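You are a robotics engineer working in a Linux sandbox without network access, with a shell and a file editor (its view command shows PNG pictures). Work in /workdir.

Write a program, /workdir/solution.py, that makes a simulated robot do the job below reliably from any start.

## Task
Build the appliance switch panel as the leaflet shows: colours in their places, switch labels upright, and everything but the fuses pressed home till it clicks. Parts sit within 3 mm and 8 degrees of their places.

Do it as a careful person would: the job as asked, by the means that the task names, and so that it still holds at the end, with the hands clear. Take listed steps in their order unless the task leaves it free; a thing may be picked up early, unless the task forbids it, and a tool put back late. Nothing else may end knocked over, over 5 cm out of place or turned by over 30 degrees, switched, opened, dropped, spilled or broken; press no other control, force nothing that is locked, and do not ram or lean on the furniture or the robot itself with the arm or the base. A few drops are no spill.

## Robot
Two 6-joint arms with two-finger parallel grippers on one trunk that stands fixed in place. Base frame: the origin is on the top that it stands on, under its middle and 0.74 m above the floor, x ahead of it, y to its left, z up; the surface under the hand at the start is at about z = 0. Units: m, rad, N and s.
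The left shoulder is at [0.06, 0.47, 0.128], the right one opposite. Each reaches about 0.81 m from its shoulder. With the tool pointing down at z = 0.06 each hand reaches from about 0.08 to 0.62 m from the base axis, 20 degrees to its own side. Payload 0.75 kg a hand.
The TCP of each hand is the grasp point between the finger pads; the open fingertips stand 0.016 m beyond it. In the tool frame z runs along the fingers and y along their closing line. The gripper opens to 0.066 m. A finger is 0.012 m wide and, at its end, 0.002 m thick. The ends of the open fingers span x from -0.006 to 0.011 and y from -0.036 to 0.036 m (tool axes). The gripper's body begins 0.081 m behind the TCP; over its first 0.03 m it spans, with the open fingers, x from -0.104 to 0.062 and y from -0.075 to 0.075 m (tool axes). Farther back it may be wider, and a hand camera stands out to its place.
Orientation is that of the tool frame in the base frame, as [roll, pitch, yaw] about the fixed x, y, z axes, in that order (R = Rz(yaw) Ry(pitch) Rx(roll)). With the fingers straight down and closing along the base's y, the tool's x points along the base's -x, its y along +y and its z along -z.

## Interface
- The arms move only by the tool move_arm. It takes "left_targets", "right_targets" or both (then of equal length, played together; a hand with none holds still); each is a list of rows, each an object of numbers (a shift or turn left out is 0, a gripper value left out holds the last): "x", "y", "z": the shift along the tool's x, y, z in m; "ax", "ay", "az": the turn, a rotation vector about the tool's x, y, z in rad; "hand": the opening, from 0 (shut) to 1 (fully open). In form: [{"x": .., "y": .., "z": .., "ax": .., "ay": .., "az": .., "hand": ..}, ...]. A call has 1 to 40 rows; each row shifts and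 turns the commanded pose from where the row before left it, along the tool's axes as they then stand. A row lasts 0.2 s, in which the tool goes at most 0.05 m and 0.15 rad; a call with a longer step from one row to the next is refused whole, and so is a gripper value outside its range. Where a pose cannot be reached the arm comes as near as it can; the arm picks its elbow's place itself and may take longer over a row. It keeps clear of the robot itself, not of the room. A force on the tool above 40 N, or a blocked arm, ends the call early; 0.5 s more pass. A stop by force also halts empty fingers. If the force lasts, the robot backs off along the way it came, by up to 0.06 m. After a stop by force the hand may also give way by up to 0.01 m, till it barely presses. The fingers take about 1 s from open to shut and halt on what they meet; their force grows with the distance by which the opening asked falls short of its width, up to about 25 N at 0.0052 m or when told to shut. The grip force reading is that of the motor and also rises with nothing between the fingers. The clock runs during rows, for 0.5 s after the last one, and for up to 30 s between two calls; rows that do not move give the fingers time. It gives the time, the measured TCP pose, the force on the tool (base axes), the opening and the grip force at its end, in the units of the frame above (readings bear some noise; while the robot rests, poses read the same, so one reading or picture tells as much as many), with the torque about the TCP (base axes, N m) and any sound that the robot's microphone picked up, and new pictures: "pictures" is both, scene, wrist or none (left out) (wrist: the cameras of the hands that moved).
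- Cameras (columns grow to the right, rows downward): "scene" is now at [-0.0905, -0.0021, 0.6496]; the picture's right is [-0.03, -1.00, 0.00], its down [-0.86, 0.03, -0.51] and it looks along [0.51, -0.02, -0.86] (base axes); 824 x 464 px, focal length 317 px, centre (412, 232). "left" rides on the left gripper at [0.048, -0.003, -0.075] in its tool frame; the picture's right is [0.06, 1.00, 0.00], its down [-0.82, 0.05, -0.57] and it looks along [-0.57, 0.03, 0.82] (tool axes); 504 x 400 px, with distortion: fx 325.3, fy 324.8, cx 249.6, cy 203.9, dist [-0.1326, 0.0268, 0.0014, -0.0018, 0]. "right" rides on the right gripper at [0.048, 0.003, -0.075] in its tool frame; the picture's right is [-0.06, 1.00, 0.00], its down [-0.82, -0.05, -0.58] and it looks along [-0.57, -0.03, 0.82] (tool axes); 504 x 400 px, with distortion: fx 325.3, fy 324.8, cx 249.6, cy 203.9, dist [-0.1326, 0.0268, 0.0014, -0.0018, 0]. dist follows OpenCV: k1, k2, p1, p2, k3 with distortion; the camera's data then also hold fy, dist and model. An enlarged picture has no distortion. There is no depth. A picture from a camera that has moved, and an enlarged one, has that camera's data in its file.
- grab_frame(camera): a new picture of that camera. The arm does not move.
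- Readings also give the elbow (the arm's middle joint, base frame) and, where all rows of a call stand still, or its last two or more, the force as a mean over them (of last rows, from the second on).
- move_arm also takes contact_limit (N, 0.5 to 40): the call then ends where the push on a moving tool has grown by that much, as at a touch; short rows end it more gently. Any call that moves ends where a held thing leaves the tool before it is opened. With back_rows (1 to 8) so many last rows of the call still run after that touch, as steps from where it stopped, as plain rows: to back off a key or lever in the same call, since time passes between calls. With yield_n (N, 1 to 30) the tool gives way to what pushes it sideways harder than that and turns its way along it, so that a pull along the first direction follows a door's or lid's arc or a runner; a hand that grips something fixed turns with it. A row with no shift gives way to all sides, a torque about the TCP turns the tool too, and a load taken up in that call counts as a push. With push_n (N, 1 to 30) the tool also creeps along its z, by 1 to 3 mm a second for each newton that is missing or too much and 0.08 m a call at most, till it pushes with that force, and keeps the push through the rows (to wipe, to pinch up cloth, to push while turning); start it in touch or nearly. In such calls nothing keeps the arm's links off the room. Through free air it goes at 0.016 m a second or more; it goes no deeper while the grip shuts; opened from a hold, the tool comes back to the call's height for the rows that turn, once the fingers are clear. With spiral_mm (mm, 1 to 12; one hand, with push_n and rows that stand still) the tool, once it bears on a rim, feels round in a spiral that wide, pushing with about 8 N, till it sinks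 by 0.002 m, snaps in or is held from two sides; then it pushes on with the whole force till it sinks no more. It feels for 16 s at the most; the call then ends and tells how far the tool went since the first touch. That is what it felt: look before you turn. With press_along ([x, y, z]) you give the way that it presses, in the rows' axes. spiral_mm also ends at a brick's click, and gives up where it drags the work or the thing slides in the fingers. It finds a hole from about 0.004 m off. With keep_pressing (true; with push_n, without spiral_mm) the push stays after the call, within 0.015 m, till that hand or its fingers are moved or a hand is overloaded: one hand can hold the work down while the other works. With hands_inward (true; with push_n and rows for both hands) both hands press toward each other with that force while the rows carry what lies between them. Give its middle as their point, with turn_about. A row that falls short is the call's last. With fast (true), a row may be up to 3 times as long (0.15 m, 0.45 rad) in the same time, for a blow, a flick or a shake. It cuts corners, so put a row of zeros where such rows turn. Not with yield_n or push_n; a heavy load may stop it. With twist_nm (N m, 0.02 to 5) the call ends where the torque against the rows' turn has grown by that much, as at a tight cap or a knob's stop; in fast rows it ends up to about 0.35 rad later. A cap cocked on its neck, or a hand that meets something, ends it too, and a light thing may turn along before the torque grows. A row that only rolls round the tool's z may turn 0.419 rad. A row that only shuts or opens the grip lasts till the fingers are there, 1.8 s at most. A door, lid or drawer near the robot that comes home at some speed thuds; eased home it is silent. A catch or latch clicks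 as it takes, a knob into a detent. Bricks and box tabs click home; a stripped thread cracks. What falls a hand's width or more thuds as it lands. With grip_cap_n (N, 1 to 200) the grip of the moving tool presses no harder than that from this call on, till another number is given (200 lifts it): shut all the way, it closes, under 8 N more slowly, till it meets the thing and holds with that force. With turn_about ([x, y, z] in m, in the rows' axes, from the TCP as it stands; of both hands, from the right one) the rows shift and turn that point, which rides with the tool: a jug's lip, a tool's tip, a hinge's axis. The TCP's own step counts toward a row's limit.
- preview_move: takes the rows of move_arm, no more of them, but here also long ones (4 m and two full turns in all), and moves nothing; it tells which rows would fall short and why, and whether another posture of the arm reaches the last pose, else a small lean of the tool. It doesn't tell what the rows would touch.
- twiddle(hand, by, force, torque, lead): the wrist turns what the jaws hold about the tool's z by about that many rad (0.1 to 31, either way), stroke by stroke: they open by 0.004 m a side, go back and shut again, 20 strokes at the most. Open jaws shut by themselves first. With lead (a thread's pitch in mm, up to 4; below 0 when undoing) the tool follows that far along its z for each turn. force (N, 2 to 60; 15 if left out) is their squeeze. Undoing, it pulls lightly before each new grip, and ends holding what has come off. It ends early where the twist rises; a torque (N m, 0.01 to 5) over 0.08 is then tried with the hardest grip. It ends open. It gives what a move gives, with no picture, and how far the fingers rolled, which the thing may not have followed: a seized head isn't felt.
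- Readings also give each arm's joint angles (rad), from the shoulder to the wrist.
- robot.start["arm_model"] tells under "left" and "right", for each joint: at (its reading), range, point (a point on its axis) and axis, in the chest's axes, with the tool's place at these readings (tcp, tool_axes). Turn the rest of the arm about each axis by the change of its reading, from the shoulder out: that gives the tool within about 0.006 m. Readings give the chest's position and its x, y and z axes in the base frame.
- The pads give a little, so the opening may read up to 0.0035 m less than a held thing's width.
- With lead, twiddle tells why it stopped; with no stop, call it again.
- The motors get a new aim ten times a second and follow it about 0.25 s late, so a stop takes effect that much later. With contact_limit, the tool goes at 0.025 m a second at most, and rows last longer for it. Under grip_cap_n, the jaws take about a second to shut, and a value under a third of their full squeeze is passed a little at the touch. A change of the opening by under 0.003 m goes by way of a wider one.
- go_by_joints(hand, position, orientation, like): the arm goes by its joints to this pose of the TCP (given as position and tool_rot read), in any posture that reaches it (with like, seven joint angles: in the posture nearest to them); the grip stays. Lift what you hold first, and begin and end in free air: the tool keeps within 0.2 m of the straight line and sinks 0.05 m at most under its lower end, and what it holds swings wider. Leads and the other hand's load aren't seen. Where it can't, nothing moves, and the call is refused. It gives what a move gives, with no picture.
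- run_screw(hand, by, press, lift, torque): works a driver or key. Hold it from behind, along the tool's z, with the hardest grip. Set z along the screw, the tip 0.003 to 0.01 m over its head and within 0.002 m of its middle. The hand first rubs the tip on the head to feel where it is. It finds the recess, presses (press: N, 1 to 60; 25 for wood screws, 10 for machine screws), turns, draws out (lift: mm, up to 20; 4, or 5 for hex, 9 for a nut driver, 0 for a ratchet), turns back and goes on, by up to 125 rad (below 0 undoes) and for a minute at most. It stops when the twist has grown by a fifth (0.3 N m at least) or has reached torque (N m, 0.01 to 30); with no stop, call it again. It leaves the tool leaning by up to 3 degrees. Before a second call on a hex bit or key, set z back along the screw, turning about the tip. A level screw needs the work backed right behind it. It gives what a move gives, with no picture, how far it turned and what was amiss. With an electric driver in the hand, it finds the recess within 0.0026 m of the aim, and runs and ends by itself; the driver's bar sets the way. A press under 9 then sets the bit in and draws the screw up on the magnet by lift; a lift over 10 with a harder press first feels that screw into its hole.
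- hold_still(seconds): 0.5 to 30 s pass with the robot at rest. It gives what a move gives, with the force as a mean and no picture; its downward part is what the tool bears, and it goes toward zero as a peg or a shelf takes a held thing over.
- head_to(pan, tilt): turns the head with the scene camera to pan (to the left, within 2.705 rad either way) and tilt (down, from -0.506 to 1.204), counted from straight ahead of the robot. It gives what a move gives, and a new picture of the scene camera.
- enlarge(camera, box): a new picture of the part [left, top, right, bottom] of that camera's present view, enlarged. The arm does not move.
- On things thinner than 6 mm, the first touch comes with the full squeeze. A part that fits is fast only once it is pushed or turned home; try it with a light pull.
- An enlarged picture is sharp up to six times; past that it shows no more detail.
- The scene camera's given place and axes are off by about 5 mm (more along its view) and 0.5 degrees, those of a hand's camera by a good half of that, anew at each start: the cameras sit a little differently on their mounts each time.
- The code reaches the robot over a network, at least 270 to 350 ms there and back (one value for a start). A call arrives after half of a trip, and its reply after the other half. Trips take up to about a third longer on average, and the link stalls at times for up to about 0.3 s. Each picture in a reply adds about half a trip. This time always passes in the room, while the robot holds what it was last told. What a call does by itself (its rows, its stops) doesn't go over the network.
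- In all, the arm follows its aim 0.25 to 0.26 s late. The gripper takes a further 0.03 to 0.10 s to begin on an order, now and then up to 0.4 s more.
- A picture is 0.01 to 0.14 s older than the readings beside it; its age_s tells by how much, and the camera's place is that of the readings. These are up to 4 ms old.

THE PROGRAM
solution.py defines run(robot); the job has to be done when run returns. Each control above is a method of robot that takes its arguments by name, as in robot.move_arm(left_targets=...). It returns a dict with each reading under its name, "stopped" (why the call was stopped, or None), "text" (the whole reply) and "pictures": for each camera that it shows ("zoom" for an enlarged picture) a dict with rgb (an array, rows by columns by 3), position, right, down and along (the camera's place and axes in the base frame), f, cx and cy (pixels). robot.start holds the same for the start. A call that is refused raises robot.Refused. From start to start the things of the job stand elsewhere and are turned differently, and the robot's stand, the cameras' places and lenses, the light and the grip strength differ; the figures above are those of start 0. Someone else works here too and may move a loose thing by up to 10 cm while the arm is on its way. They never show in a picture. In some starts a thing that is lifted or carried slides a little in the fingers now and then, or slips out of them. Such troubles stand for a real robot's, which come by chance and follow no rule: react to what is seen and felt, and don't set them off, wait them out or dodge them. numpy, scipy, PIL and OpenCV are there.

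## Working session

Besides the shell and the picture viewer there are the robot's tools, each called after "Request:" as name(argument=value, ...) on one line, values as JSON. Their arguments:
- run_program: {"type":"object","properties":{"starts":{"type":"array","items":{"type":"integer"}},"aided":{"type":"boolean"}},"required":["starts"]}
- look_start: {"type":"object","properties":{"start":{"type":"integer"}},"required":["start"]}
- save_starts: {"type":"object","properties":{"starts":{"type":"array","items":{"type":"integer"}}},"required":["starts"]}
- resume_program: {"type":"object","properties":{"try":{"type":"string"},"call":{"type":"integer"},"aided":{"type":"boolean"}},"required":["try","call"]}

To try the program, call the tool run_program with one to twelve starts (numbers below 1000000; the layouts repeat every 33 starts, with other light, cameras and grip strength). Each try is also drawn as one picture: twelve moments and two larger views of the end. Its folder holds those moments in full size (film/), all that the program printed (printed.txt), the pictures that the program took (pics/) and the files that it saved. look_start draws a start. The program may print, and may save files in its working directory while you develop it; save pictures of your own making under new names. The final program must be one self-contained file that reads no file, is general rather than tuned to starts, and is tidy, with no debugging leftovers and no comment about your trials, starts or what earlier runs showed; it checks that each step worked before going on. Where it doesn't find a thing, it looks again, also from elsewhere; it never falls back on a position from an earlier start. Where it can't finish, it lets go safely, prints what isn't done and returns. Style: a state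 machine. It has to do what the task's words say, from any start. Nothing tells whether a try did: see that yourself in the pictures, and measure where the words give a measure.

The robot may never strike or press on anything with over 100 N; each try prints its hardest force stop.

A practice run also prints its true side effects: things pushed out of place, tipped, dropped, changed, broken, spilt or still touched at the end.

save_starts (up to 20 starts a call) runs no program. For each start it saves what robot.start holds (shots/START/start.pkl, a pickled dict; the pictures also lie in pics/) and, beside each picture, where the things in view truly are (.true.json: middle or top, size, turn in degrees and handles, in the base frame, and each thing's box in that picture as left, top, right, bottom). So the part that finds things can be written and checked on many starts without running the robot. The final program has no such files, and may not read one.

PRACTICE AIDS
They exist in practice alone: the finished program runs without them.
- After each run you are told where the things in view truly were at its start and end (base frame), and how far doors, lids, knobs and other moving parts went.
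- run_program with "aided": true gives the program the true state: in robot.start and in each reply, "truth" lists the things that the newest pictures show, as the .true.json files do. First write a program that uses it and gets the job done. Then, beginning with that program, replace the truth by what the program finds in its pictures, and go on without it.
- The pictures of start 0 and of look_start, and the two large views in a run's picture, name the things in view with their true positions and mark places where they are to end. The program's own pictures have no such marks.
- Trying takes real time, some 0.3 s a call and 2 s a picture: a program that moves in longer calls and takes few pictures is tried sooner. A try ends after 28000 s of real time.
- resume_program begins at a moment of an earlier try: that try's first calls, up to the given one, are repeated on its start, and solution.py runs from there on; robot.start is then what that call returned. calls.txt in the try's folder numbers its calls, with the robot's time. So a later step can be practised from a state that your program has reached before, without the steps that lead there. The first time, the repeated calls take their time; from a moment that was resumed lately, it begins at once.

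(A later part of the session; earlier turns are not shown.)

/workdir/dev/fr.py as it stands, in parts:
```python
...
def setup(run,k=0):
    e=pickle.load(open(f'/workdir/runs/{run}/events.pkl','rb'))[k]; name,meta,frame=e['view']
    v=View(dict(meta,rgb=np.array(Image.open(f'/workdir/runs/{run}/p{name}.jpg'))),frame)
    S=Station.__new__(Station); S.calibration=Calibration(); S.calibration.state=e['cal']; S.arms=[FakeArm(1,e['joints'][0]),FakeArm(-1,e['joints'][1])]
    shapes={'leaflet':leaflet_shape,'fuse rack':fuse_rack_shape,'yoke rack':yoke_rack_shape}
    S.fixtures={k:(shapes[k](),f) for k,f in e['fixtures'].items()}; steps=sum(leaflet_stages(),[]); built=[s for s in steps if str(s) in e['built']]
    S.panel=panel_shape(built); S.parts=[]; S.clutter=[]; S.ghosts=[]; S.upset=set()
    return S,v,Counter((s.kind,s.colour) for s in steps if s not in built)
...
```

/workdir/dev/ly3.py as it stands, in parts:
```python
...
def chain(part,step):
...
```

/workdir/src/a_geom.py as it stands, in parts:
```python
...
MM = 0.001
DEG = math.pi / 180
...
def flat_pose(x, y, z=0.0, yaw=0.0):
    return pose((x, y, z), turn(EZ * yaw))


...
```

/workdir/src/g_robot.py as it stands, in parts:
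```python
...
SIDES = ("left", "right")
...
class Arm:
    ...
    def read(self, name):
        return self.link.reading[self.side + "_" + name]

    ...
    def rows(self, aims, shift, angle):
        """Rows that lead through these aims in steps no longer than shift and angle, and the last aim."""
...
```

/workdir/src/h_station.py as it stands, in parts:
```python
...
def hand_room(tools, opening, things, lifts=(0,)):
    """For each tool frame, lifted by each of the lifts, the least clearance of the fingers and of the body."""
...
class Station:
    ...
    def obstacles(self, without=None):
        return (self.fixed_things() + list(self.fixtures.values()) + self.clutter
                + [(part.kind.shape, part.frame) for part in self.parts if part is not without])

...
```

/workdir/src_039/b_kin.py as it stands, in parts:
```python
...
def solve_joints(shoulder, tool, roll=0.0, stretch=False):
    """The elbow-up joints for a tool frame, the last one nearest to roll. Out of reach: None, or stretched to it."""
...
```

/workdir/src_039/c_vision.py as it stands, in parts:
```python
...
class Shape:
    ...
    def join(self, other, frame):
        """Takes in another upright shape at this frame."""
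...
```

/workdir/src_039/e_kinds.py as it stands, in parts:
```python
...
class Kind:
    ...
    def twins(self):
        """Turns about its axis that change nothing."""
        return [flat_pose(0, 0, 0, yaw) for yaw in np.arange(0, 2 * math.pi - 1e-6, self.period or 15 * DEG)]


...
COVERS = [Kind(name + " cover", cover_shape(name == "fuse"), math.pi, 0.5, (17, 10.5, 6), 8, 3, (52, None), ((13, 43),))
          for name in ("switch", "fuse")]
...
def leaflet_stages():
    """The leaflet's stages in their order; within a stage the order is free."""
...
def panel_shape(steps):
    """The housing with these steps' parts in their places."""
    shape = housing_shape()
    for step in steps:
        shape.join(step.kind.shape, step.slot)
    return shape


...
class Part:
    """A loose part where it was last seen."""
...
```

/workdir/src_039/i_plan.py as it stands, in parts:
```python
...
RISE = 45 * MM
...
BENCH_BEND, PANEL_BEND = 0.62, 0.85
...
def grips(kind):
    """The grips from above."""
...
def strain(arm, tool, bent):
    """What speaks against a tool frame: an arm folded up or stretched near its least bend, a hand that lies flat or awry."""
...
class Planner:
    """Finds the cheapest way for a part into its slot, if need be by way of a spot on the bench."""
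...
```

```bash
cd /workdir && cat > dev/cv2t.py <<'EOF'
exec(open('/workdir/dev/fr.py').read().split("if __name__")[0])
exec(open('/workdir/dev/ly3.py').read().split("def chain")[1].split("def job")[0].join(['def chain','']))
steps=sum(leaflet_stages(),[])
def mk(H,x,y,t):
    S,v,w=setup('037_start176',0); S.calibration.state[36:38]=H; S.fixtures={}; S.panel=panel_shape(steps[:10]+[steps[11]])
    for a,s in zip(S.arms,SIDES): a.side=s
    p=Part(COVERS[0],'white',flat_pose(x,y,0,(t+90)*DEG)); S.parts=[p]; return S,p
if sys.argv[0].endswith('cv2t.py'):
  for a in (((.24,-.15),.061,-.326,-160),((.29,-.1),.109,-.341,-178),((.29,-.15),.053,-.321,136),((.34,0),.09,-.307,58)):
    S,p=mk(*a); Pl=Planner(S); print(a,chain(Part(p.kind,p.colour,p.frame.copy()) if 0 else p,steps[10])); S,p=mk(*a); arm=S.arms[1]; rows=[]
    for g in grips(p.kind):
        for tw in p.kind.twins():
            T=p.frame@tw@g.tool; q=solve_joints(arm.shoulder,T); f,b=hand_room(T,g.width+8*MM,S.obstacles(p),(0,RISE/2))
            if q is not None and b[0]>-5*MM: rows.append('   z%s q%s strain %.1f f %.1f b %.0f'%(T[:3,2].round(2),q.round(2),strain(arm,T,BENCH_BEND),f[0]*1e3,b[0]*1e3))
    print('\n'.join(rows[:14]))
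EOF
python3 dev/cv2t.py
```

```text
((0.24, -0.15), 0.061, -0.326, -160) r bench L0 w52 40>40 c10.8 1s | r slot L0 w52 -5>-5 c0.2 0s
   z[-0.72 -0.26 -0.64] q[0.91 0.2  2.47 0.44 1.29 0.25] strain 1.1 f 2.0 b -1
   z[-0.66 -0.24 -0.71] q[0.93 0.13 2.5  0.43 1.24 0.29] strain 0.3 f 1.9 b -0
   z[-0.6  -0.22 -0.77] q[0.97 0.05 2.54 0.41 1.19 0.33] strain 0.0 f 1.8 b 12
   z[-0.54 -0.2  -0.82] q[ 1.   -0.02  2.57  0.4   1.13  0.39] strain 0.0 f 1.5 b 12
   z[-0.47 -0.17 -0.87] q[ 1.05 -0.09  2.6   0.37  1.08  0.45] strain 0.1 f 0.6 b 13
   z[-0.4  -0.14 -0.91] q[ 1.1  -0.17  2.63  0.34  1.03  0.52] strain 0.1 f -0.2 b 15
   z[-0.32 -0.12 -0.94] q[ 1.17 -0.23  2.66  0.31  0.98  0.61] strain 0.2 f -0.5 b 11
   z[-0.24 -0.09 -0.97] q[ 1.24 -0.3   2.69  0.25  0.93  0.72] strain 0.3 f -0.4 b 5
   z[-0.16 -0.06 -0.98] q[ 1.33 -0.35  2.72  0.19  0.88  0.85] strain 0.3 f -0.4 b 0
   z[-0.08 -0.03 -1.  ] q[ 1.43 -0.4   2.74  0.1   0.84  1.01] strain 0.4 f -0.2 b -4
   z[-0.16 -0.06 -0.98] q[ 1.37 -0.37  2.73  0.19  0.89 -2.25] strain 0.6 f -1.1 b -4
   z[-0.24 -0.09 -0.97] q[ 1.27 -0.32  2.7   0.26  0.93 -2.39] strain 0.5 f -1.1 b 1
   z[-0.32 -0.12 -0.94] q[ 1.2  -0.26  2.68  0.31  0.99 -2.5 ] strain 0.5 f -0.7 b 5
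   z[-0.4  -0.14 -0.91] q[ 1.13 -0.19  2.65  0.35  1.04 -2.6 ] strain 0.5 f 0.4 b 12
((0.29, -0.1), 0.109, -0.341, -178) none
   z[-0.77 -0.03 -0.64] q[0.56 0.2  2.47 0.41 1.29 0.24] strain 1.1 f -2.0 b 4
   z[-0.71 -0.02 -0.71] q[0.59 0.12 2.51 0.4  1.24 0.27] strain 0.3 f -1.9 b 17
   z[-0.64 -0.02 -0.77] q[0.62 0.05 2.54 0.39 1.19 0.32] strain 0.0 f -1.8 b 30
   z[-0.57 -0.02 -0.82] q[ 0.65 -0.03  2.58  0.37  1.14  0.36] strain 0.0 f -1.7 b 30
   z[-0.5  -0.02 -0.87] q[ 0.7  -0.1   2.61  0.35  1.09  0.42] strain 0.1 f -1.7 b 23
   z[-0.42 -0.01 -0.91] q[ 0.75 -0.17  2.64  0.33  1.04  0.49] strain 0.1 f -2.2 b 16
   z[-0.34 -0.01 -0.94] q[ 0.81 -0.24  2.67  0.29  0.99  0.58] strain 0.2 f -2.7 b 9
   z[-0.26 -0.01 -0.97] q[ 0.88 -0.31  2.7   0.24  0.94  0.69] strain 0.3 f -3.3 b 1
   z[-0.17 -0.01 -0.98] q[ 0.97 -0.37  2.73  0.18  0.89  0.81] strain 0.4 f -3.7 b -4
   z[-0.26 -0.01 -0.97] q[ 0.92 -0.34  2.72  0.25  0.95 -2.42] strain 0.6 f -2.9 b -3
   z[-0.34 -0.01 -0.94] q[ 0.84 -0.27  2.69  0.3   1.   -2.53] strain 0.5 f -2.3 b 3
   z[-0.42 -0.01 -0.91] q[ 0.77 -0.2   2.65  0.33  1.05 -2.63] strain 0.5 f -2.2 b 10
   z[-0.5  -0.02 -0.87] q[ 0.72 -0.13  2.62  0.36  1.1  -2.7 ] strain 0.5 f -2.3 b 17
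   z[-0.57 -0.02 -0.82] q[ 0.67 -0.06  2.59  0.38  1.15 -2.76] strain 0.4 f -2.4 b 24
((0.29, -0.15), 0.053, -0.321, 136) r slot L0 w52 10>10 c0.7 0s
   z[ 0.55 -0.53 -0.64] q[ 2.02  0.28  2.33 -0.28  1.39 -0.18] strain 1.1 f 5.9 b 4
   z[ 0.51 -0.49 -0.71] q[ 2.    0.21  2.37 -0.27  1.33 -0.2 ] strain 0.3 f 6.1 b 17
   z[ 0.46 -0.45 -0.77] q[ 1.98  0.14  2.41 -0.26  1.27 -0.23] strain 0.0 f 6.3 b 30
   z[ 0.41 -0.4  -0.82] q[ 1.96  0.06  2.45 -0.25  1.21 -0.25] strain 0.0 f 6.5 b 30
   z[ 0.36 -0.35 -0.87] q[ 1.94 -0.01  2.49 -0.23  1.15 -0.29] strain 0.0 f 6.6 b 30
   z[ 0.3  -0.29 -0.91] q[ 1.9  -0.08  2.53 -0.22  1.09 -0.33] strain 0.0 f 6.9 b 30
   z[ 0.25 -0.24 -0.94] q[ 1.87 -0.15  2.58 -0.19  1.03 -0.38] strain 0.0 f 7.1 b 30
   z[ 0.19 -0.18 -0.97] q[ 1.82 -0.22  2.62 -0.16  0.97 -0.44] strain 0.1 f 7.3 b 30
   z[ 0.12 -0.12 -0.98] q[ 1.77 -0.28  2.66 -0.12  0.91 -0.52] strain 0.2 f 7.5 b 30
   z[-0.06  0.06 -1.  ] q[ 1.5  -0.49  2.8   0.1   0.77  2.21] strain 0.8 f 7.4 b -1
   z[ 0.06 -0.06 -1.  ] q[ 1.71 -0.35  2.71 -0.07  0.86 -0.62] strain 0.3 f 7.8 b 24
   z[ 0.  0. -1.] q[ 1.6  -0.43  2.76  0.    0.81  2.37] strain 0.7 f 8.0 b 3
   z[ 0.  0. -1.] q[ 1.63 -0.41  2.75  0.    0.8  -0.74] strain 0.4 f 8.0 b 17
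   z[ 0.06 -0.06 -1.  ] q[ 1.68 -0.37  2.72 -0.07  0.86  2.5 ] strain 0.6 f 7.9 b 4
((0.34, 0), 0.09, -0.307, 58) r slot L0 w52 -5>-5 c0.7 0s
   z[-0.41 -0.65 -0.64] q[1.2  0.34 2.2  0.14 1.46 0.11] strain 1.1 f 5.9 b 4
   z[-0.37 -0.6  -0.71] q[1.21 0.27 2.24 0.14 1.4  0.12] strain 0.3 f 6.1 b 17
   z[-0.34 -0.55 -0.77] q[1.22 0.21 2.29 0.13 1.33 0.13] strain 0.0 f 6.3 b 30
   z[-0.3  -0.49 -0.82] q[1.23 0.14 2.34 0.13 1.27 0.14] strain 0.0 f 6.5 b 30
   z[-0.26 -0.42 -0.87] q[1.24 0.07 2.39 0.12 1.2  0.15] strain 0.0 f 6.6 b 30
   z[-0.22 -0.36 -0.91] q[1.25 0.   2.44 0.11 1.13 0.17] strain 0.0 f 6.9 b 30
   z[-0.18 -0.29 -0.94] q[ 1.27 -0.07  2.49  0.1   1.06  0.19] strain 0.0 f 7.1 b 30
   z[-0.14 -0.22 -0.97] q[ 1.29 -0.14  2.54  0.09  0.99  0.22] strain 0.0 f 7.3 b 30
   z[-0.09 -0.15 -0.98] q[ 1.32 -0.2   2.59  0.07  0.93  0.26] strain 0.1 f 7.5 b 30
   z[-0.05 -0.07 -1.  ] q[ 1.35 -0.27  2.64  0.04  0.86  0.31] strain 0.1 f 7.8 b 30
   z[ 0.  0. -1.] q[ 1.38 -0.34  2.69  0.    0.79  0.37] strain 0.2 f 8.0 b 30
   z[ 0.05  0.07 -1.  ] q[ 1.42 -0.41  2.75 -0.05  0.72  0.45] strain 0.4 f 7.9 b 25
   z[-0.09 -0.15 -0.98] q[ 1.33 -0.23  2.61  0.07  0.93 -2.87] strain inf f 7.8 b 2
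   z[ 0.09  0.15 -0.98] q[ 1.48 -0.47  2.8  -0.13  0.67  0.56] strain 0.6 f 7.8 b 17
```

View /workdir/runs/039_start29/film.png

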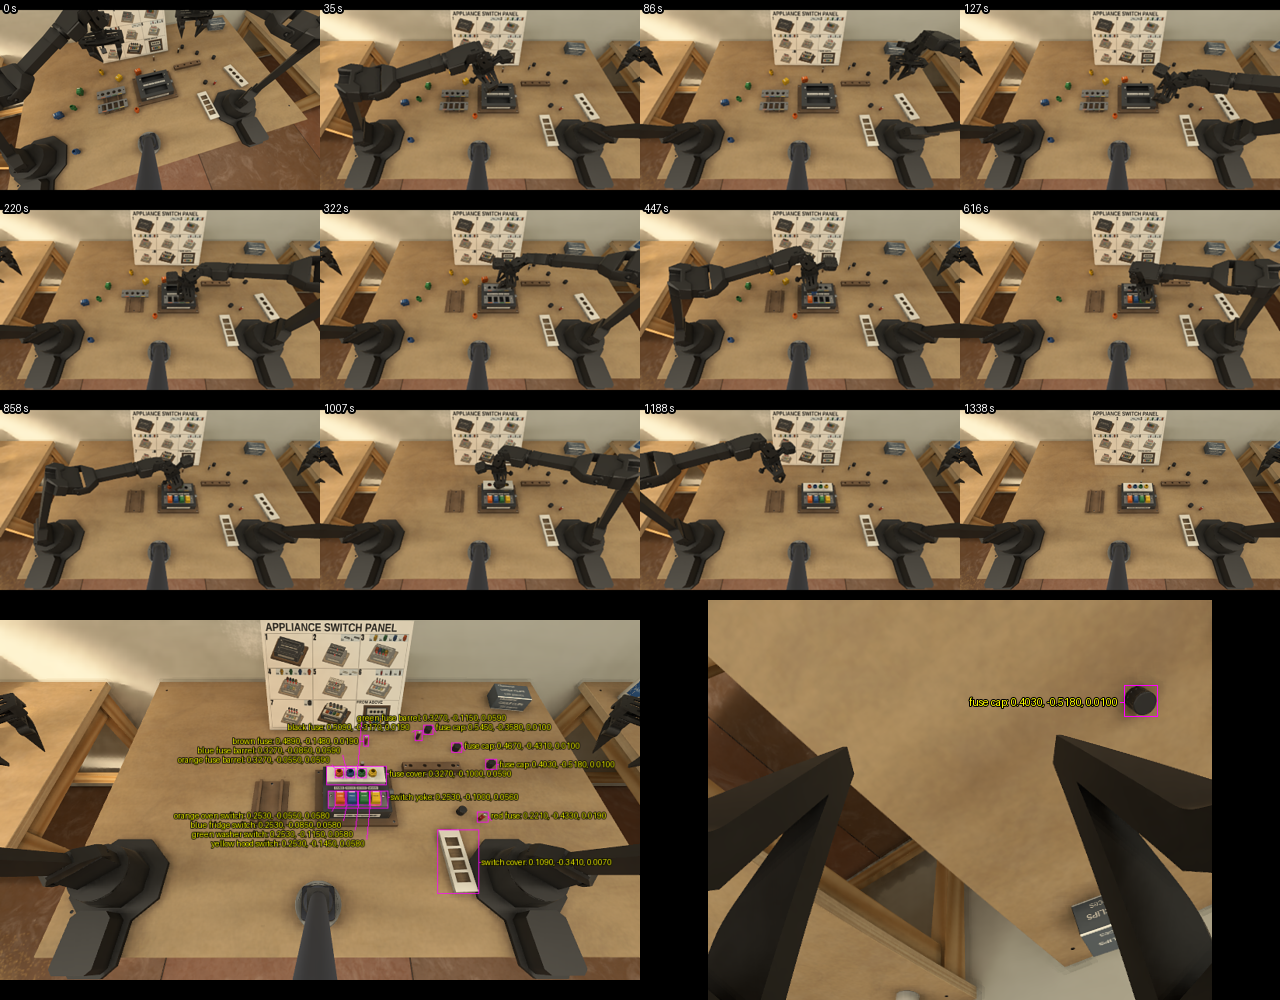

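```bash
cd /workdir; wc -l src/*.py; grep -n "FOOT\|COLUMN\|\.foot\|can_follow\|def refuse\|refuse(" src/*.py
```

```text
    84 src/a_geom.py
    45 src/b_kin.py
   397 src/c_vision.py
   159 src/d_parts.py
   100 src/e_kinds.py
   251 src/f_finder.py
   342 src/g_robot.py
   273 src/h_station.py
   230 src/i_plan.py
   615 src/j_job.py
  2496 total
src/g_robot.py:16:FOOT, COLUMN = block_shape(226, 0, 8), block_shape(152, 0, 200)
src/g_robot.py:301:    def can_follow(self, frames):
src/g_robot.py:336:        return [(FOOT, at), (COLUMN, at)]
src/h_station.py:96:        return [(self.panel, self.housing()), *MAST, *self.arms[0].foot(), *self.arms[1].foot()]
src/i_plan.py:126:    def refuse(self, arm, tool, penalty=math.inf):
src/j_job.py:156:        if not arm.can_follow(station.route(arm, move.frame @ move.grip.tool)):
src/j_job.py:157:            self.planner.refuse(arm, move.frame @ move.grip.tool)
src/j_job.py:166:                self.planner.refuse(arm, tool, 2.0)
src/j_job.py:205:            self.planner.refuse(arm, tool, 3.0)
src/j_job.py:211:            self.planner.refuse(arm, tool, 1.0)
src/j_job.py:265:        self.planner.refuse(move.arm, move.goal @ move.grip.tool, 2.0)
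```

```bash
cd /workdir; cat src/i_plan.py
```

```text
# ---------------------------------------------------------------- choosing arm and grip

TILTS = np.arange(-55, 56, 5) * DEG
RISE = 45 * MM
OVER_HOME = 4 * MM
RELAY_COST, GRAZE_COST = 3.0, 40.0
BENCH_BEND, PANEL_BEND = 0.62, 0.85


@dataclass(eq=False)
class Grip:
    """A way to hold a part: the tool's frame in the part's, the width there and what speaks against it."""

    tool: np.ndarray
    width: float
    cost: float


@dataclass(eq=False)
class Move:
    """One lift of a part from its frame to a goal, which is a step's slot or else a spot on the bench."""

    arm: Arm
    part: Part
    grip: Grip
    frame: np.ndarray
    opening: float
    goal: np.ndarray
    step: Step
    cost: float


def hand_turns(kind, widths, tilts):
    """The turns of a tool that closes across a part, with width and tilt; round parts are turned by their twins."""
    yaws = (90, -90) if kind.period > math.pi else (90,)
    return [(tool_rot((yaw - 90 * side) * DEG, tilt), width * MM, tilt)
            for side, width in enumerate(widths) if width for yaw, tilt in product(yaws, tilts)]


def grips(kind):
    """The grips from above."""
    found = []
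    for rot, width, tilt in hand_turns(kind, kind.widths, TILTS):
        depth = (kind.hold - kind.floor - 5 * abs(math.sin(tilt))) / math.cos(tilt)
        found.append(Grip(pose(EZ * kind.hold * MM - rot @ (TIP - EZ * depth * MM), rot), width, ((tilt / DEG - 5) / 24) ** 2))
    return found


def foot_grips(kind):
    """The grips from the sides and from below, for a part that has fallen over; a round one may be taken by its ends."""
    widths = np.ptp(kind.corners[kind.corners[:, 2] < 2 * MM], axis=0)[:2 if kind.period else 1] / MM
    found = [Grip(pose(EZ * 10 * MM - rot @ (TIP - EZ * min(width / 4, 4 * MM)), rot), width, 0.0)
             for rot, width, _ in hand_turns(kind, widths, np.arange(70, 291, 10) * DEG)]
    ends = [turn(EX * sign * math.pi / 2) for sign in (1, -1) if not kind.period]
    return found + [Grip(pose(kind.centre - rot @ (TIP - np.array([side, 0, 3]) * MM), rot), kind.size[2], 3.0 + abs(side) / 3)
                    for rot, side in product(ends, (-3, 0, 3))]


def press_frame(spot, rot):
    """The tool frame, turned by rot, at which the lowest corners of the fingertips lie round the spot."""
    return pose(spot - rot @ (TIP - EX * np.clip(rot[2, 0] * 30, -5, 5) * MM), rot)


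def strain(arm, tool, bent):
    """What speaks against a tool frame: an arm folded up or stretched near its least bend, a hand that lies flat or awry."""
    joints = joints_for(arm, tool) if tool[2, 2] < -0.5 and abs(tool[2, 1]) < 0.72 else None
    if joints is None or joints[2] < bent or joints_for(arm, shifted(tool, EZ * RISE)) is None:
        return math.inf
    if joints[4] > 1.5 and solve_joints(arm.shoulder, raised(arm, tool, CLEAR), stretch=True)[4] > JOINT_HIGH[4] - 0.05:
        return math.inf
    return (max(0, bent + 0.4 - joints[2]) / 0.3) ** 2 + (max(0, joints[2] - 2.5) / 0.4) ** 2 + 0.05 * joints[5] ** 2 + (
        max(0, tool[2, 2] + 0.77) / 0.12) ** 2 + (tool[2, 1] / 0.15) ** 2


def pose_costs(arm, tools, openings, things, bent):
    """For each tool frame its cost with the best of the openings, and that opening."""
    costs = np.array([strain(arm, tool, bent) for tool in tools])
    chosen, able = np.zeros(len(tools)), np.flatnonzero(np.isfinite(costs))
    if len(able):
        tightness = []
        for rank, opening in enumerate(openings):
            fingers, body = hand_room(np.array(tools)[able], opening, things, (0, RISE / 2))
            tight = 0.5 * rank + (np.maximum(0, 6 * MM - fingers) / (3 * MM)) ** 2 + ((30 * MM - body) / (15 * MM)) ** 2
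            tight += GRAZE_COST * (fingers < 1.5 * MM)
            tightness.append(np.where((fingers > -0.5 * MM) & (body > 6 * MM), tight, math.inf))
        costs[able] += np.min(tightness, axis=0)
        chosen[able] = np.array(openings)[np.argmin(tightness, axis=0)]
    return costs, chosen


def least_cost(options):
    return min(cost + grip.cost for (_, grip), (cost, _, _) in options.items())


def cheapest(part, sources, targets, step=None, extra=0.0):
    """The best move by an arm and a grip that are among the options at both of its ends, or None."""
    moves = [Move(arm, part, grip, *sources[arm, grip][1:], targets[arm, grip][1], step,
                  grip.cost + sources[arm, grip][0] + targets[arm, grip][0] + extra)
             for arm, grip in sources if (arm, grip) in targets]
    return min(moves, key=lambda move: move.cost, default=None)


class Planner:
    """Finds the cheapest way for a part into its slot, if need be by way of a spot on the bench."""

    def __init__(self, station):
        self.station, self.refused = station, []
        self.grips = {}

    def options(self, kind, frame, things, rooms, bent, ways):
        """For each arm and grip at this frame of a part: the cost, the twin of the frame to use and the opening."""
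        ways = ways or self.grips.setdefault(kind, grips(kind))
        twins, table = np.array([frame @ twin for twin in kind.twins()]), {}
        for arm, width in product(self.station.arms, {grip.width for grip in ways}):
            alike = [grip for grip in ways if grip.width == width]
            tools = [twin @ grip.tool for grip in alike for twin in twins]
            costs, openings = pose_costs(arm, tools, [min(width + room, OPEN) for room in rooms], things, bent)
            for side, tool, penalty in self.refused:
                if side == arm.side:
                    costs += penalty * (np.abs(np.array(tools) - tool)[:, :3] < (0.3, 0.3, 0.3, 0.02)).all((1, 2))
            for grip, row, opening in zip(alike, costs.reshape(len(alike), -1), openings.reshape(len(alike), -1)):
                if np.isfinite(row.min()):
                    table[arm, grip] = (row.min(), twins[row.argmin()], opening[row.argmin()])
        return table

    def refuse(self, arm, tool, penalty=math.inf):
        """Speaks against tool frames like this one from now on."""
        self.refused.append((arm.side, tool, min(penalty, 1e3)))

    def bench_options(self, part, frame, ways=None):
        sunk = -min(carry(frame, part.kind.corners)[:, 2].min(), 0)
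        frame = shifted(frame, EZ * (OVER_HOME if perched(part.kind, frame) else sunk))
        return self.options(part.kind, frame, self.station.obstacles(part), (15 * MM, 8 * MM), BENCH_BEND, ways)

    def slot_options(self, step, things, room=4 * MM):
        frame = shifted(self.station.housing() @ step.slot, EZ * OVER_HOME)
        table = self.options(step.kind, frame, things, (room,), PANEL_BEND, None)
        return {(arm, grip): (cost + 3 * max(0, grip.cost - 1.6), *rest) for (arm, grip), (cost, *rest) in table.items()
                if grip.width == step.kind.widths[0] * MM}

    def revisit(self, step, built):
        """A move that only takes the hand back to a part in the panel, or None."""
        station = self.station
        rest = panel_shape([other for other in built if other.place != step.place])
        things = [(rest if shape is station.panel else shape, frame) for shape, frame in station.obstacles()]
        moves = [Move(arm, Part(step.kind, step.colour, goal), grip, goal, opening, goal, step, cost + grip.cost)
                 for (arm, grip), (cost, goal, opening) in self.slot_options(step, things, 8 * MM).items()]
        return min(moves, key=lambda move: move.cost, default=None)

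    def upright(self, spot, opening):
        """The arm and the turn of its tool that come down on a spot most squarely with the elbow well bent, or None."""
        ways, things = [], self.station.obstacles()
        for arm, tilt in product(self.station.arms, range(0, 41, 2)):
            x, y, _ = spot - arm.shoulder
            tool = press_frame(spot, tool_rot(math.atan2(y, x), tilt * DEG))
            joints = joints_for(arm, tool)
            if joints is not None and joints[2] > 0.9 and joints_for(arm, shifted(tool, EZ * 25 * MM)) is not None:
                if hand_room(tool, opening, things)[1][0] > 8 * MM:
                    ways.append((tilt - 60 * min(joints[2], 1.12) - 3 * min(joints[2], 1.4), arm, tool[:3, :3]))
        return min(ways, key=lambda way: way[0])[1:] if ways else None

    def spots(self, part):
        """Free frames for the part on the bench between the arms."""
        grid = np.array([(x, y, 4 * MM) for x in np.arange(0.1, 0.56, 0.015) for y in np.arange(-0.36, 0.37, 0.015)])
        things = self.station.obstacles(part)
        room = np.min([shape.distance(carry(inverse(frame), grid), 0.09) for shape, frame in things], axis=0)
        far = np.max([np.linalg.norm((grid - arm.shoulder)[:, :2], axis=1) for arm in self.station.arms], axis=0)
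        merit = np.where(room > min(part.kind.size[:2]) / 2 + 18 * MM, 2 * room - np.maximum(far, 0.55), -math.inf)
        outline = part.kind.corners[:, None] + np.linspace(0, 1, 9)[:, None] * (part.kind.corners * (0, -2, 0))[:, None]
        for _ in range(6):
            if np.isfinite(merit.max()):
                x, y, _ = best = grid[merit.argmax()]
                merit[np.linalg.norm(grid - best, axis=1) < 0.07] = -math.inf
                frames = [flat_pose(x, y, 0, yaw) for yaw in part.kind.turns(30 * DEG)]
                yield from (frame for frame in frames if all(
                    shape.distance(carry(inverse(place) @ frame, outline.reshape(-1, 3)), 0.02).min() > 12 * MM
                    for shape, place in things))

    def plan(self, part, step):
        """The first move of the cheapest way, or None. A fallen part is stood on the bench first."""
        here, there = self.bench_options(part, part.frame), self.slot_options(step, self.station.obstacles(part))
        fallen = lean(part.frame) > FALLEN
        chosen = None if fallen else cheapest(part, here, there, step)
        for frame in self.spots(part) if here and there else ():
            if chosen and chosen.cost < least_cost(here) + least_cost(there) + RELAY_COST + 0.7:
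                break
            between = self.bench_options(part, frame)
            second = cheapest(part, between, there)
            first = cheapest(part, here, between, None, second.cost + RELAY_COST) if second else None
            if first and (chosen is None or first.cost < chosen.cost):
                chosen = first
        if fallen and (chosen is None or chosen.cost > 15):
            chosen = self.lay(part) or chosen
        return chosen if chosen and chosen.cost < 1e3 else None

    def lay(self, part):
        """The move that lays a fallen part on its side where a hand can stand it up, or None."""
        ways, moves = foot_grips(part.kind), []
        here = self.bench_options(part, part.frame, ways)
        spots = list(dict.fromkeys(tuple(frame[:2, 3]) for frame in self.spots(part)))[:3] if here else []
        for (x, y), yaw, side in product(spots, np.arange(0, 360, 45) * DEG, (EX, EY) if part.kind.period else (EX,)):
            frame = flat_pose(x, y, 0, yaw) @ lying(part.kind, side)
            onward = self.bench_options(part, frame)
            if onward:
                moves.append(cheapest(part, here, self.bench_options(part, frame, ways), None, 2 * least_cost(onward)))
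        return min(filter(None, moves), key=lambda move: move.cost, default=None)

    def aside(self, move, held):
        """The best frame on the bench for setting down the part as it now sits in the hand, or None."""
        grip, options = Grip(inverse(held), move.grip.width, 0.0), []
        for frame in self.spots(move.part):
            cost, twin, _ = self.bench_options(move.part, frame, [grip]).get((move.arm, grip), (math.inf, None, None))
            options.append((cost + 0.05 * len(options), twin))
        return min(options, key=lambda option: option[0], default=(0, None))[1]

    def lookout(self, spot):
        """An arm and a tool frame from which its camera sees a spot on the bench, or None."""
        station, ways = self.station, []
        around = carry(inverse(station.housing()), spot + np.array(list(product((-0.015, 0.02), (-0.04, 0.04), (0.005,)))))
        for arm, yaw, tilt in product(station.arms, np.arange(0, 360, 30) * DEG, (-25 * DEG, -10 * DEG, 10 * DEG, 30 * DEG)):
            tool = viewpoint(arm, spot, yaw, tilt, 0.26, 20 * DEG)
            joints = joints_for(arm, tool)
            if joints is not None and tool[2, 3] > 0.1:
                eye = carry(inverse(station.housing()), (tool @ arm.mount)[:3, 3])
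                cost = 5 * station.panel.hides(eye, around, 0).mean() + abs(tilt) + abs(joints[2] - 1.7) + 0.2 * abs(joints[5])
                ways.append((cost, arm, tool))
        for _, arm, tool in sorted(ways, key=lambda way: way[0]):
            if min(room[0] for room in hand_room(tool, OPEN, station.obstacles())) > 20 * MM:
                return arm, tool
        return None
```

```bash
cd /workdir; cat dev/cv2t.py; cat dev/ed.py; ls runs/039_start29 runs/039_start29/pics | head -30; ls runs/039_start29/pics | wc -l; cat runs/039_start29/printed.txt; tail -40 runs/039_start29/calls.txt | cut -c1-220
```

```text
exec(open('/workdir/dev/fr.py').read().split("if __name__")[0])
exec(open('/workdir/dev/ly3.py').read().split("def chain")[1].split("def job")[0].join(['def chain','']))
steps=sum(leaflet_stages(),[])
def mk(H,x,y,t):
    S,v,w=setup('037_start176',0); S.calibration.state[36:38]=H; S.fixtures={}; S.panel=panel_shape(steps[:10]+[steps[11]])
    for a,s in zip(S.arms,SIDES): a.side=s
    p=Part(COVERS[0],'white',flat_pose(x,y,0,(t+90)*DEG)); S.parts=[p]; return S,p
if sys.argv[0].endswith('cv2t.py'):
  for a in (((.24,-.15),.061,-.326,-160),((.29,-.1),.109,-.341,-178),((.29,-.15),.053,-.321,136),((.34,0),.09,-.307,58)):
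    S,p=mk(*a); Pl=Planner(S); print(a,chain(Part(p.kind,p.colour,p.frame.copy()) if 0 else p,steps[10])); S,p=mk(*a); arm=S.arms[1]; rows=[]
    for g in grips(p.kind):
        for tw in p.kind.twins():
            T=p.frame@tw@g.tool; q=solve_joints(arm.shoulder,T); f,b=hand_room(T,g.width+8*MM,S.obstacles(p),(0,RISE/2))
            if q is not None and b[0]>-5*MM: rows.append('   z%s q%s strain %.1f f %.1f b %.0f'%(T[:3,2].round(2),q.round(2),strain(arm,T,BENCH_BEND),f[0]*1e3,b[0]*1e3))
    print('\n'.join(rows[:14]))
def sub(path,old,new,count=1):
    s=open(path).read(); assert old in s,(path,old[:60]); open(path,'w').write(s.replace(old,new,count))
def between(path,a,b,new):
    s=open(path).read(); i=s.index(a); j=s.index(b,i); open(path,'w').write(s[:i]+new+s[j:])
C,D,K,F,G,S,P,J,H=['/workdir/'+p for p in ('src/c_vision.py','src/d_parts.py','src/e_kinds.py','src/f_finder.py','src/g_robot.py','src/h_station.py','src/i_plan.py','src/j_job.py','dev/hooks.py')]
runs/039_start29:
calls.txt
film
film.png
pics
printed.txt
solution.py

runs/039_start29/pics:
000_left.json
000_left.png
000_right.json
000_right.png
000_scene.json
000_scene.png
007_scene.json
007_scene.png
008_zoom.json
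008_zoom.png
009_left.json
009_left.png
011_left.json
011_left.png
012_left.json
012_left.png
014_left.json
014_left.png
016_left.json
016_left.png
017_left.json
444
Not done: the white switch cover.
Not done: the brown fuse for place 1.
Not done: the black fuse for place 2.
Not done: the brown fuse for place 3.
Not done: the red fuse for place 4.
Not done: the black cap for place 1.
Not done: the black cap for place 4.
Not done: the black cap for place 2.
Not done: the black cap for place 3.
483 1151.9 s move_arm
484 1155.3 s move_arm
485 1159.5 s move_arm
486 1162.2 s move_arm
487 1164.5 s move_arm
488 1167.8 s move_arm
489 1171.3 s move_arm
490 1175.0 s move_arm
491 1181.0 s move_arm
492 1188.3 s move_arm
493 1192.0 s move_arm
494 1195.3 s move_arm
495 1198.7 s move_arm
496 1202.1 s move_arm
497 1205.3 s move_arm
498 1208.3 s move_arm
499 1211.2 s move_arm
500 1214.6 s move_arm
501 1220.4 s move_arm
502 1228.0 s move_arm
503 1232.4 s move_arm
504 1235.3 s move_arm
505 1238.7 s move_arm
506 1242.0 s move_arm
507 1246.7 s move_arm
508 1257.4 s move_arm
509 1261.7 s move_arm
510 1266.3 s move_arm
511 1272.6 s move_arm
512 1281.1 s move_arm
513 1285.6 s move_arm
514 1290.1 s move_arm
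515 1294.4 s move_arm
516 1298.5 s move_arm
517 1305.8 s move_arm
518 1308.8 s move_arm
519 1316.4 s move_arm
520 1325.7 s move_arm
521 1326.8 s move_arm
522 1337.7 s move_arm
```

```bash
cd /workdir; sed -n 1,330p src/j_job.py
```

```text
# ---------------------------------------------------------------- the job

MOST_TRIES = 12
MOST_ENTRIES = 4
MOST_PRESSES = 3
MOST_TROUBLES = 6
PROUD = 1.3 * MM


def slot_miss(kind, slot, frame):
    """How far a part's worst corner lies beside its place in the slot, and how far above it its ends lie."""
    local = inverse(slot) @ frame
    ends = np.outer((-0.45, 0.45), (EY if kind.long else EX) * kind.size) * bool(kind.period)
    off = carry(local, ends) - ends
    return np.linalg.norm(off[:, :2], axis=1).max(), off[:, 2].max()


def untried(centre, rims):
    """The place nearest to the centre that is clear of those where a part has met a rim."""
    grid = centre + np.array(list(product(np.arange(-2, 2.1, 0.2), repeat=2))) * MM
    near = np.linalg.norm(grid[:, None] - np.array(rims), axis=2) < 0.55 * MM
    return grid[np.argmin(np.linalg.norm(grid - centre, axis=1) + near.sum(1) * MM)]


def gripped(tool, frame, grip):
    """A part's frame in the tool's once the fingers have shut on it and squared it up between them."""
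    held, planned = inverse(tool) @ frame, inverse(grip.tool)
    miss = gap(planned, held)
    return nudged(planned, miss * (1, 0, 1, 0, 1, 0))


def grip_play(tool, shift, swing):
    """The belief in a held part that may have slid by so many mm between the pads and swung by so many degrees."""
    return belief(np.array([shift, 1, shift]) * MM, np.array([1, swing, 1.5]) * DEG, tool[:3, :3])


class Job:
    """The state machine: each state is a method that returns the next state."""

    def __init__(self, robot):
        self.station = Station(robot)
        self.link, self.planner = self.station.link, Planner(self.station)
        self.stages, self.built, self.tries = leaflet_stages(), [], Counter()
        self.searched = 0
        self.move = self.held = self.likeness = self.panel = self.slot = self.remedy = None
        self.entries = self.presses = self.snaps = self.pops = self.doubts = self.troubles = 0
        self.mends, self.jarred, self.origin, self.sure = Counter(), set(), (0, 0), False

    def run(self):
        state = self.calibrate
        while state:
            try:
                state = state()
            except Exception as error:
                print("Trouble in the state %s: %r" % (state.__name__, error))
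                self.troubles += 1
                state = self.recover if self.troubles < MOST_TROUBLES else self.finish if state != self.finish else None

    def pending(self):
        return [step for stage in self.stages for step in stage if step not in self.built]

    def wanted(self):
        return Counter((step.kind, step.colour) for step in self.pending())

    def missing(self):
        return self.wanted() - Counter((part.kind, part.colour) for part in self.station.parts)

    def home(self):
        return self.panel @ self.slot

    def snapped(self):
        """Whether a catch has taken since the part in hand came to its slot."""
        return self.link.heard["snap"] > self.snaps

    def due(self):
        """How many catches should hold in what is built so far."""
        return sum(step.kind is not FUSE for step in self.built) - self.doubts

    def clicked(self):
        """Whether the catch of the part in hand holds, and all the others too."""
        return self.link.catches() > self.due()

    # finding out what to do

    def calibrate(self):
        station = self.station
        for arm in station.arms:
            station.park(arm)
        if not any(station.find_housing(tilt) for tilt in (1.05, 0.95, 1.15)):
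            print("The housing is nowhere to be seen.")
            return self.finish
        station.find_fixtures()
        for arm in station.arms:
            if not (station.calibrate(arm) or station.calibrate(arm)):
                print("The %s hand's camera shows too little to work by." % arm.side)
                return self.finish
        station.find_fixtures()
        return self.survey

    def survey(self):
        if not self.pending():
            return self.finish
        self.station.survey(self.wanted())
        return self.search if self.missing() and not self.searched else self.plan

    def search(self):
        """Looks with the hands' cameras where the scene camera can't see, and failing that everywhere."""
        station = self.station
        x, y, _ = station.housing()[:3, 3]
        spots = [(x + 0.11, y + 0.05), (x + 0.11, y - 0.05)]
        if self.searched:
            station.upset.update(kind for kind, _ in self.missing())
            spots += list(product(np.arange(0.08, 0.7, 0.14), np.arange(-0.6, 0.55, 0.16)))
        self.searched += 1
        for spot in np.column_stack([spots, np.zeros(len(spots))]):
            way = self.planner.lookout(spot) if self.missing() else None
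            if way:
                view = station.travel(*way, hand=OPEN, still=1, picture=True)
                station.hand_survey(way[0], view, spot, self.wanted())
        return self.plan

    def candidates(self, step):
        """The parts that may be this step's; a fuse of a colour that nothing asks for has been misread."""
        return [part for part in self.station.parts if part.kind is step.kind
                and (part.colour == step.colour or part.kind is FUSE and not self.wanted()[FUSE, part.colour])]

    def rank(self, step):
        """A part that has fallen on the panel comes first, then those that have been tried least."""
        return not any(perched(part.kind, part.frame) for part in self.candidates(step)), self.tries[step]

    def plan(self):
        """Picks the next move; with none to be had, it first doubts what was found and then what was passed over."""
        station = self.station
        stage = next(steps for steps in ([step for step in stage if step not in self.built] for stage in self.stages) if steps)
        for step in sorted((step for step in stage if self.tries[step] < MOST_TRIES), key=self.rank):
            moves = [move for move in (self.planner.plan(part, step) for part in self.candidates(step)) if move]
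            if moves:
                self.tries[step] += 1
                self.move = min(moves, key=lambda move: move.cost + 9 * (move.part.colour != step.colour))
                return self.approach
        if self.searched < 2:
            for part in {part for step in stage for part in self.candidates(step)}:
                station.forget(part)
        else:
            station.ghosts = []
        return self.search if self.searched < 3 else self.finish

    # taking a part

    def approach(self):
        """Hovers over the part, twice, and sees where it really stands."""
        station, move = self.station, self.move
        arm, part = move.arm, move.part
        top = carry(move.frame, part.kind.corners)[:, 2].max()
        over = top - carry(move.frame @ move.grip.tool, TIP)[2]
        if not arm.can_follow(station.route(arm, move.frame @ move.grip.tool)):
            self.planner.refuse(arm, move.frame @ move.grip.tool)
            return self.plan
        for first, rise, reach in ((True, over + 30 * MM, 18 * MM), (False, over + 7 * MM, 4 * MM)):
            tool = move.frame @ move.grip.tool
            goal = raised(arm, shifted(tool, -tool[:3, 2] * (1, 1, 0) * 0.03 * first), tool[2, 3] + rise)
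            options = dict(hand=move.opening, still=1, picture=True)
            view = station.travel(arm, goal, **options) if first else arm.go(goal, 0.015, **options)
            seen = self.recognise(view, reach)
            if seen.score < GOOD - 0.25 or arm.short:
                self.planner.refuse(arm, tool, 2.0)
                if first and not arm.short:
                    station.forget(part)
                return self.withdraw
            moved, move.frame = gap(move.frame, seen.frame), seen.frame
            other = seen.colour not in (part.colour, None) or seen.kind is not part.kind
            if norm(moved[:3]) > 8 * MM or norm(moved[3:]) > 20 * DEG or other:
                part.kind, part.frame, part.colour = seen.kind, seen.frame, seen.colour or part.colour
                return self.plan
        return self.grasp

    def recognise(self, view, reach):
        """What the hand sees in the place of its part; that may be one of a like kind, be turned round or have fallen."""
        move, part = self.move, self.move.part
        others = [(other.kind.shape, other.frame) for other in self.station.parts if other is not part]
        finder = self.station.finder(view, [move.arm.jaws(), *others])
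        ways = product(part.kind.alike(), (0, math.pi) if part.kind.period > math.pi else (0,))
        on_panel, sight = perched(part.kind, move.frame), unit(part.middle() - self.station.earlier.eye)
        frames = [shifted(move.frame, sight * depth * MM) for depth in (range(-12, 29, 4) if on_panel else (0,))]
        fits = [(finder.fit(kind, part.colour, [frame @ flat_pose(0, 0, 0, yaw) for frame in frames], reach, 3 * MM, 0.7 * DEG),
                 0.03 * (kind is part.kind and not yaw)) for kind, yaw in ways]
        seen = max(fits, key=lambda fit: fit[0].score + fit[1])[0]
        if seen.score < GOOD or astray(part.kind, move.frame):
            pixel = view.project(carry(move.frame, part.kind.centre))
            other = finder.anyhow(part.kind, part.colour, pixel, 25 * MM, True, on_panel)
            seen = other if other.score > max(seen.score + 0.05, GOOD) else seen
        return seen

    def grasp(self):
        move = self.move
        arm, tool = move.arm, move.frame @ move.grip.tool
        arm.go(shifted(tool, EZ * 0.5 * MM), 0.008, free=False)
        for count in range(5):
            miss = carry(tool, TIP) - arm.tip()
            worst = max(norm(miss[:2]), abs(miss[2]))
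            if worst < (1.4 + 0.4 * count) * MM or worst > 7 * MM or arm.short or count == 4:
                break
            arm.creep(arm.tip(), miss * (1, 1, abs(miss[2]) > 1.4 * MM), free=False)
        if worst > 3.2 * MM or arm.short:
            self.planner.refuse(arm, tool, 3.0)
            return self.withdraw
        arm.settle()
        held = gripped(arm.tool(), move.frame, move.grip)
        view = arm.send([], hand=0, still=1, picture=True)
        if not -3.5 * MM < arm.opening() - move.grip.width < 2 * MM:
            self.planner.refuse(arm, tool, 1.0)
            return self.withdraw
        self.learn_held(view, held)
        arm.go(raised(arm, arm.tool(), tool[2, 3] + 25 * MM), 0.01)
        self.entries = 0
        return self.withdraw if arm.opening() < 4 * MM else self.bring if move.step else self.set_down

    def learn_held(self, view, held):
        """Sees how the part sits in the shut fingers, and keeps its likeness to tell later whether it has slid."""
        arm, shape = self.move.arm, self.move.part.kind.shape
        tool, blockers = arm.tool(), [(*arm.jaws(), 0.8 * MM)]
        fit = refine([view], shape, tool @ held, belief(0.8 * MM, np.array([0.7, 1, 1]) * DEG, tool[:3, :3]), None, blockers)
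        wide = search([view], shape, tool @ held, grip_play(tool, 2, 3), 10, blockers)
        fit = wide if wide.share > fit.share + 0.1 else fit
        self.held = inverse(tool) @ fit.frame if fit.share > 0.5 else held
        self.likeness = likeness(view, shape, tool @ self.held, blockers)

    def see_held(self, view):
        """Tells whether the part is still in the fingers; its pose there changes only where the view clearly asks for it."""
        arm = self.move.arm
        if arm.opening() < 4 * MM:
            return False
        tool = arm.tool()
        guess = tool @ self.held
        blockers = [(*arm.jaws(), 0.8 * MM), (self.station.panel, self.station.housing(), -0.5 * MM)]
        best = refine([view], self.likeness, guess, belief(0.2 * MM, 0.2 * DEG), None, blockers, (2, 1.5))
        pivots = [tool @ pose(TIP * 0.8, turn(EY * angle * DEG)) @ pose(-TIP * 0.8) @ self.held for angle in range(-30, 31, 5)]
        for enough, play, swing, reach, starts, depths in ((0.88, 2, 3, 10, None, (0,)),
                                                           (0.7, 8, 20, 40, pivots, (-4 * MM, 0, 4 * MM, 8 * MM))):
            if best.share < enough:
                fit = search([view], self.likeness, guess, grip_play(tool, play, swing), reach, blockers,
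                             depths=depths, starts=starts, keep=len(depths))
                if fit.share > max(best.share + 0.07, 0.5):
                    best, self.held = fit, inverse(tool) @ fit.frame
        self.sure = best.share > 0.5
        return True

    def withdraw(self):
        """Opens the hand where it is and takes it straight up."""
        arm = self.move.arm
        if arm.opening() < self.move.grip.width + 5 * MM:
            arm.send([], hand=min(self.move.grip.width + 8 * MM, OPEN), still=1)
        arm.go(raised(arm, arm.tool(), arm.tool()[2, 3] + 40 * MM), 0.012, free=False)
        self.searched = 0
        return self.audit

    def lost(self):
        """The part is neither in the fingers nor home, so it has to be found anew."""
        self.station.lose(self.move.part)
        return self.withdraw

    def put_aside(self):
        """Gives up this grip: finds a spot on the bench from which to take the part anew."""
        move = self.move
        self.planner.refuse(move.arm, move.goal @ move.grip.tool, 2.0)
        move.goal, move.step = self.planner.aside(move, self.held), None
        if move.goal is None:
            move.goal = move.frame
        return self.set_down

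    def set_down(self):
        """Stands the part on the bench, for another grip or the other hand."""
        station, move = self.station, self.move
        arm, kind = move.arm, move.part.kind
        for count, rise in enumerate((25 * MM, 10 * MM)):
            tool = shifted(move.goal, EZ * rise) @ inverse(self.held)
            if not self.can_take(tool):
                tool = pose(shifted(move.goal, EZ * rise)[:3, 3] - (move.goal @ move.grip.tool)[:3, :3] @ self.held[:3, 3],
                            (move.goal @ move.grip.tool)[:3, :3])
            options = dict(still=1, picture=True)
            view = arm.go(tool, 0.008, **options) if count else station.travel(arm, tool, 0.03, kind.berth, **options)
            if not self.see_held(view):
                return self.lost
        for _ in range(10):
            points = carry(arm.tool() @ self.held, kind.corners)
            height = points[:, 2].mean() - carry(move.goal, kind.corners)[:, 2].mean()
            before = arm.tip()[2]
            arm.creep(arm.tip(), -EZ * np.clip(height + 1.5 * MM, 2 * MM, 5 * MM), free=False, still=2)
            sunk = before - arm.tip()[2]
            if arm.short or arm.support() > 9 or height - sunk < -1 * MM or height < 2 * MM and sunk < 0.7 * MM:
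                break
        move.part.frame = shifted(move.goal, ((arm.tool() @ self.held)[:3, 3] - move.goal[:3, 3]) * (1, 1, 0))
        return self.withdraw

    def can_take(self, tool):
        """Whether the arm can hold the part at this tool frame without touching anything."""
        arm = self.move.arm
        fingers, body = hand_room(tool, arm.opening(), self.station.obstacles(self.move.part))
        return joints_for(arm, tool) is not None and fingers[0] > 0 and body[0] > 4 * MM

    # putting it in

    def see_slot(self, view, frame):
        """Sees the panel past the part, which is at this frame."""
        panel = self.station.see_panel(self.move.arm, view, [(self.move.part.kind.shape, frame)])
        self.panel = self.station.housing() if panel is None else panel

    def measure(self, view):
        """Sees the held part and the panel; tells whether the part is still in the fingers."""
        if not self.see_held(view):
            return False
        self.see_slot(view, self.move.arm.tool() @ self.held)
        return True

    def over_slot(self, rise):
        """The tool frame that holds the part this far above home."""
        return shifted(self.home(), EZ * rise) @ inverse(self.held)

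    def offset(self):
        """The step from home to where the readings put the held part."""
        return gap(self.home(), self.move.arm.tool() @ self.held)

    def bring(self):
        station, move = self.station, self.move
        self.panel = station.housing()
        self.slot = inverse(self.panel) @ shifted(move.goal, -EZ * OVER_HOME)
        kind = move.part.kind
        for _ in range(2):
            if not self.can_take(self.over_slot(kind.loose)):
                break
```

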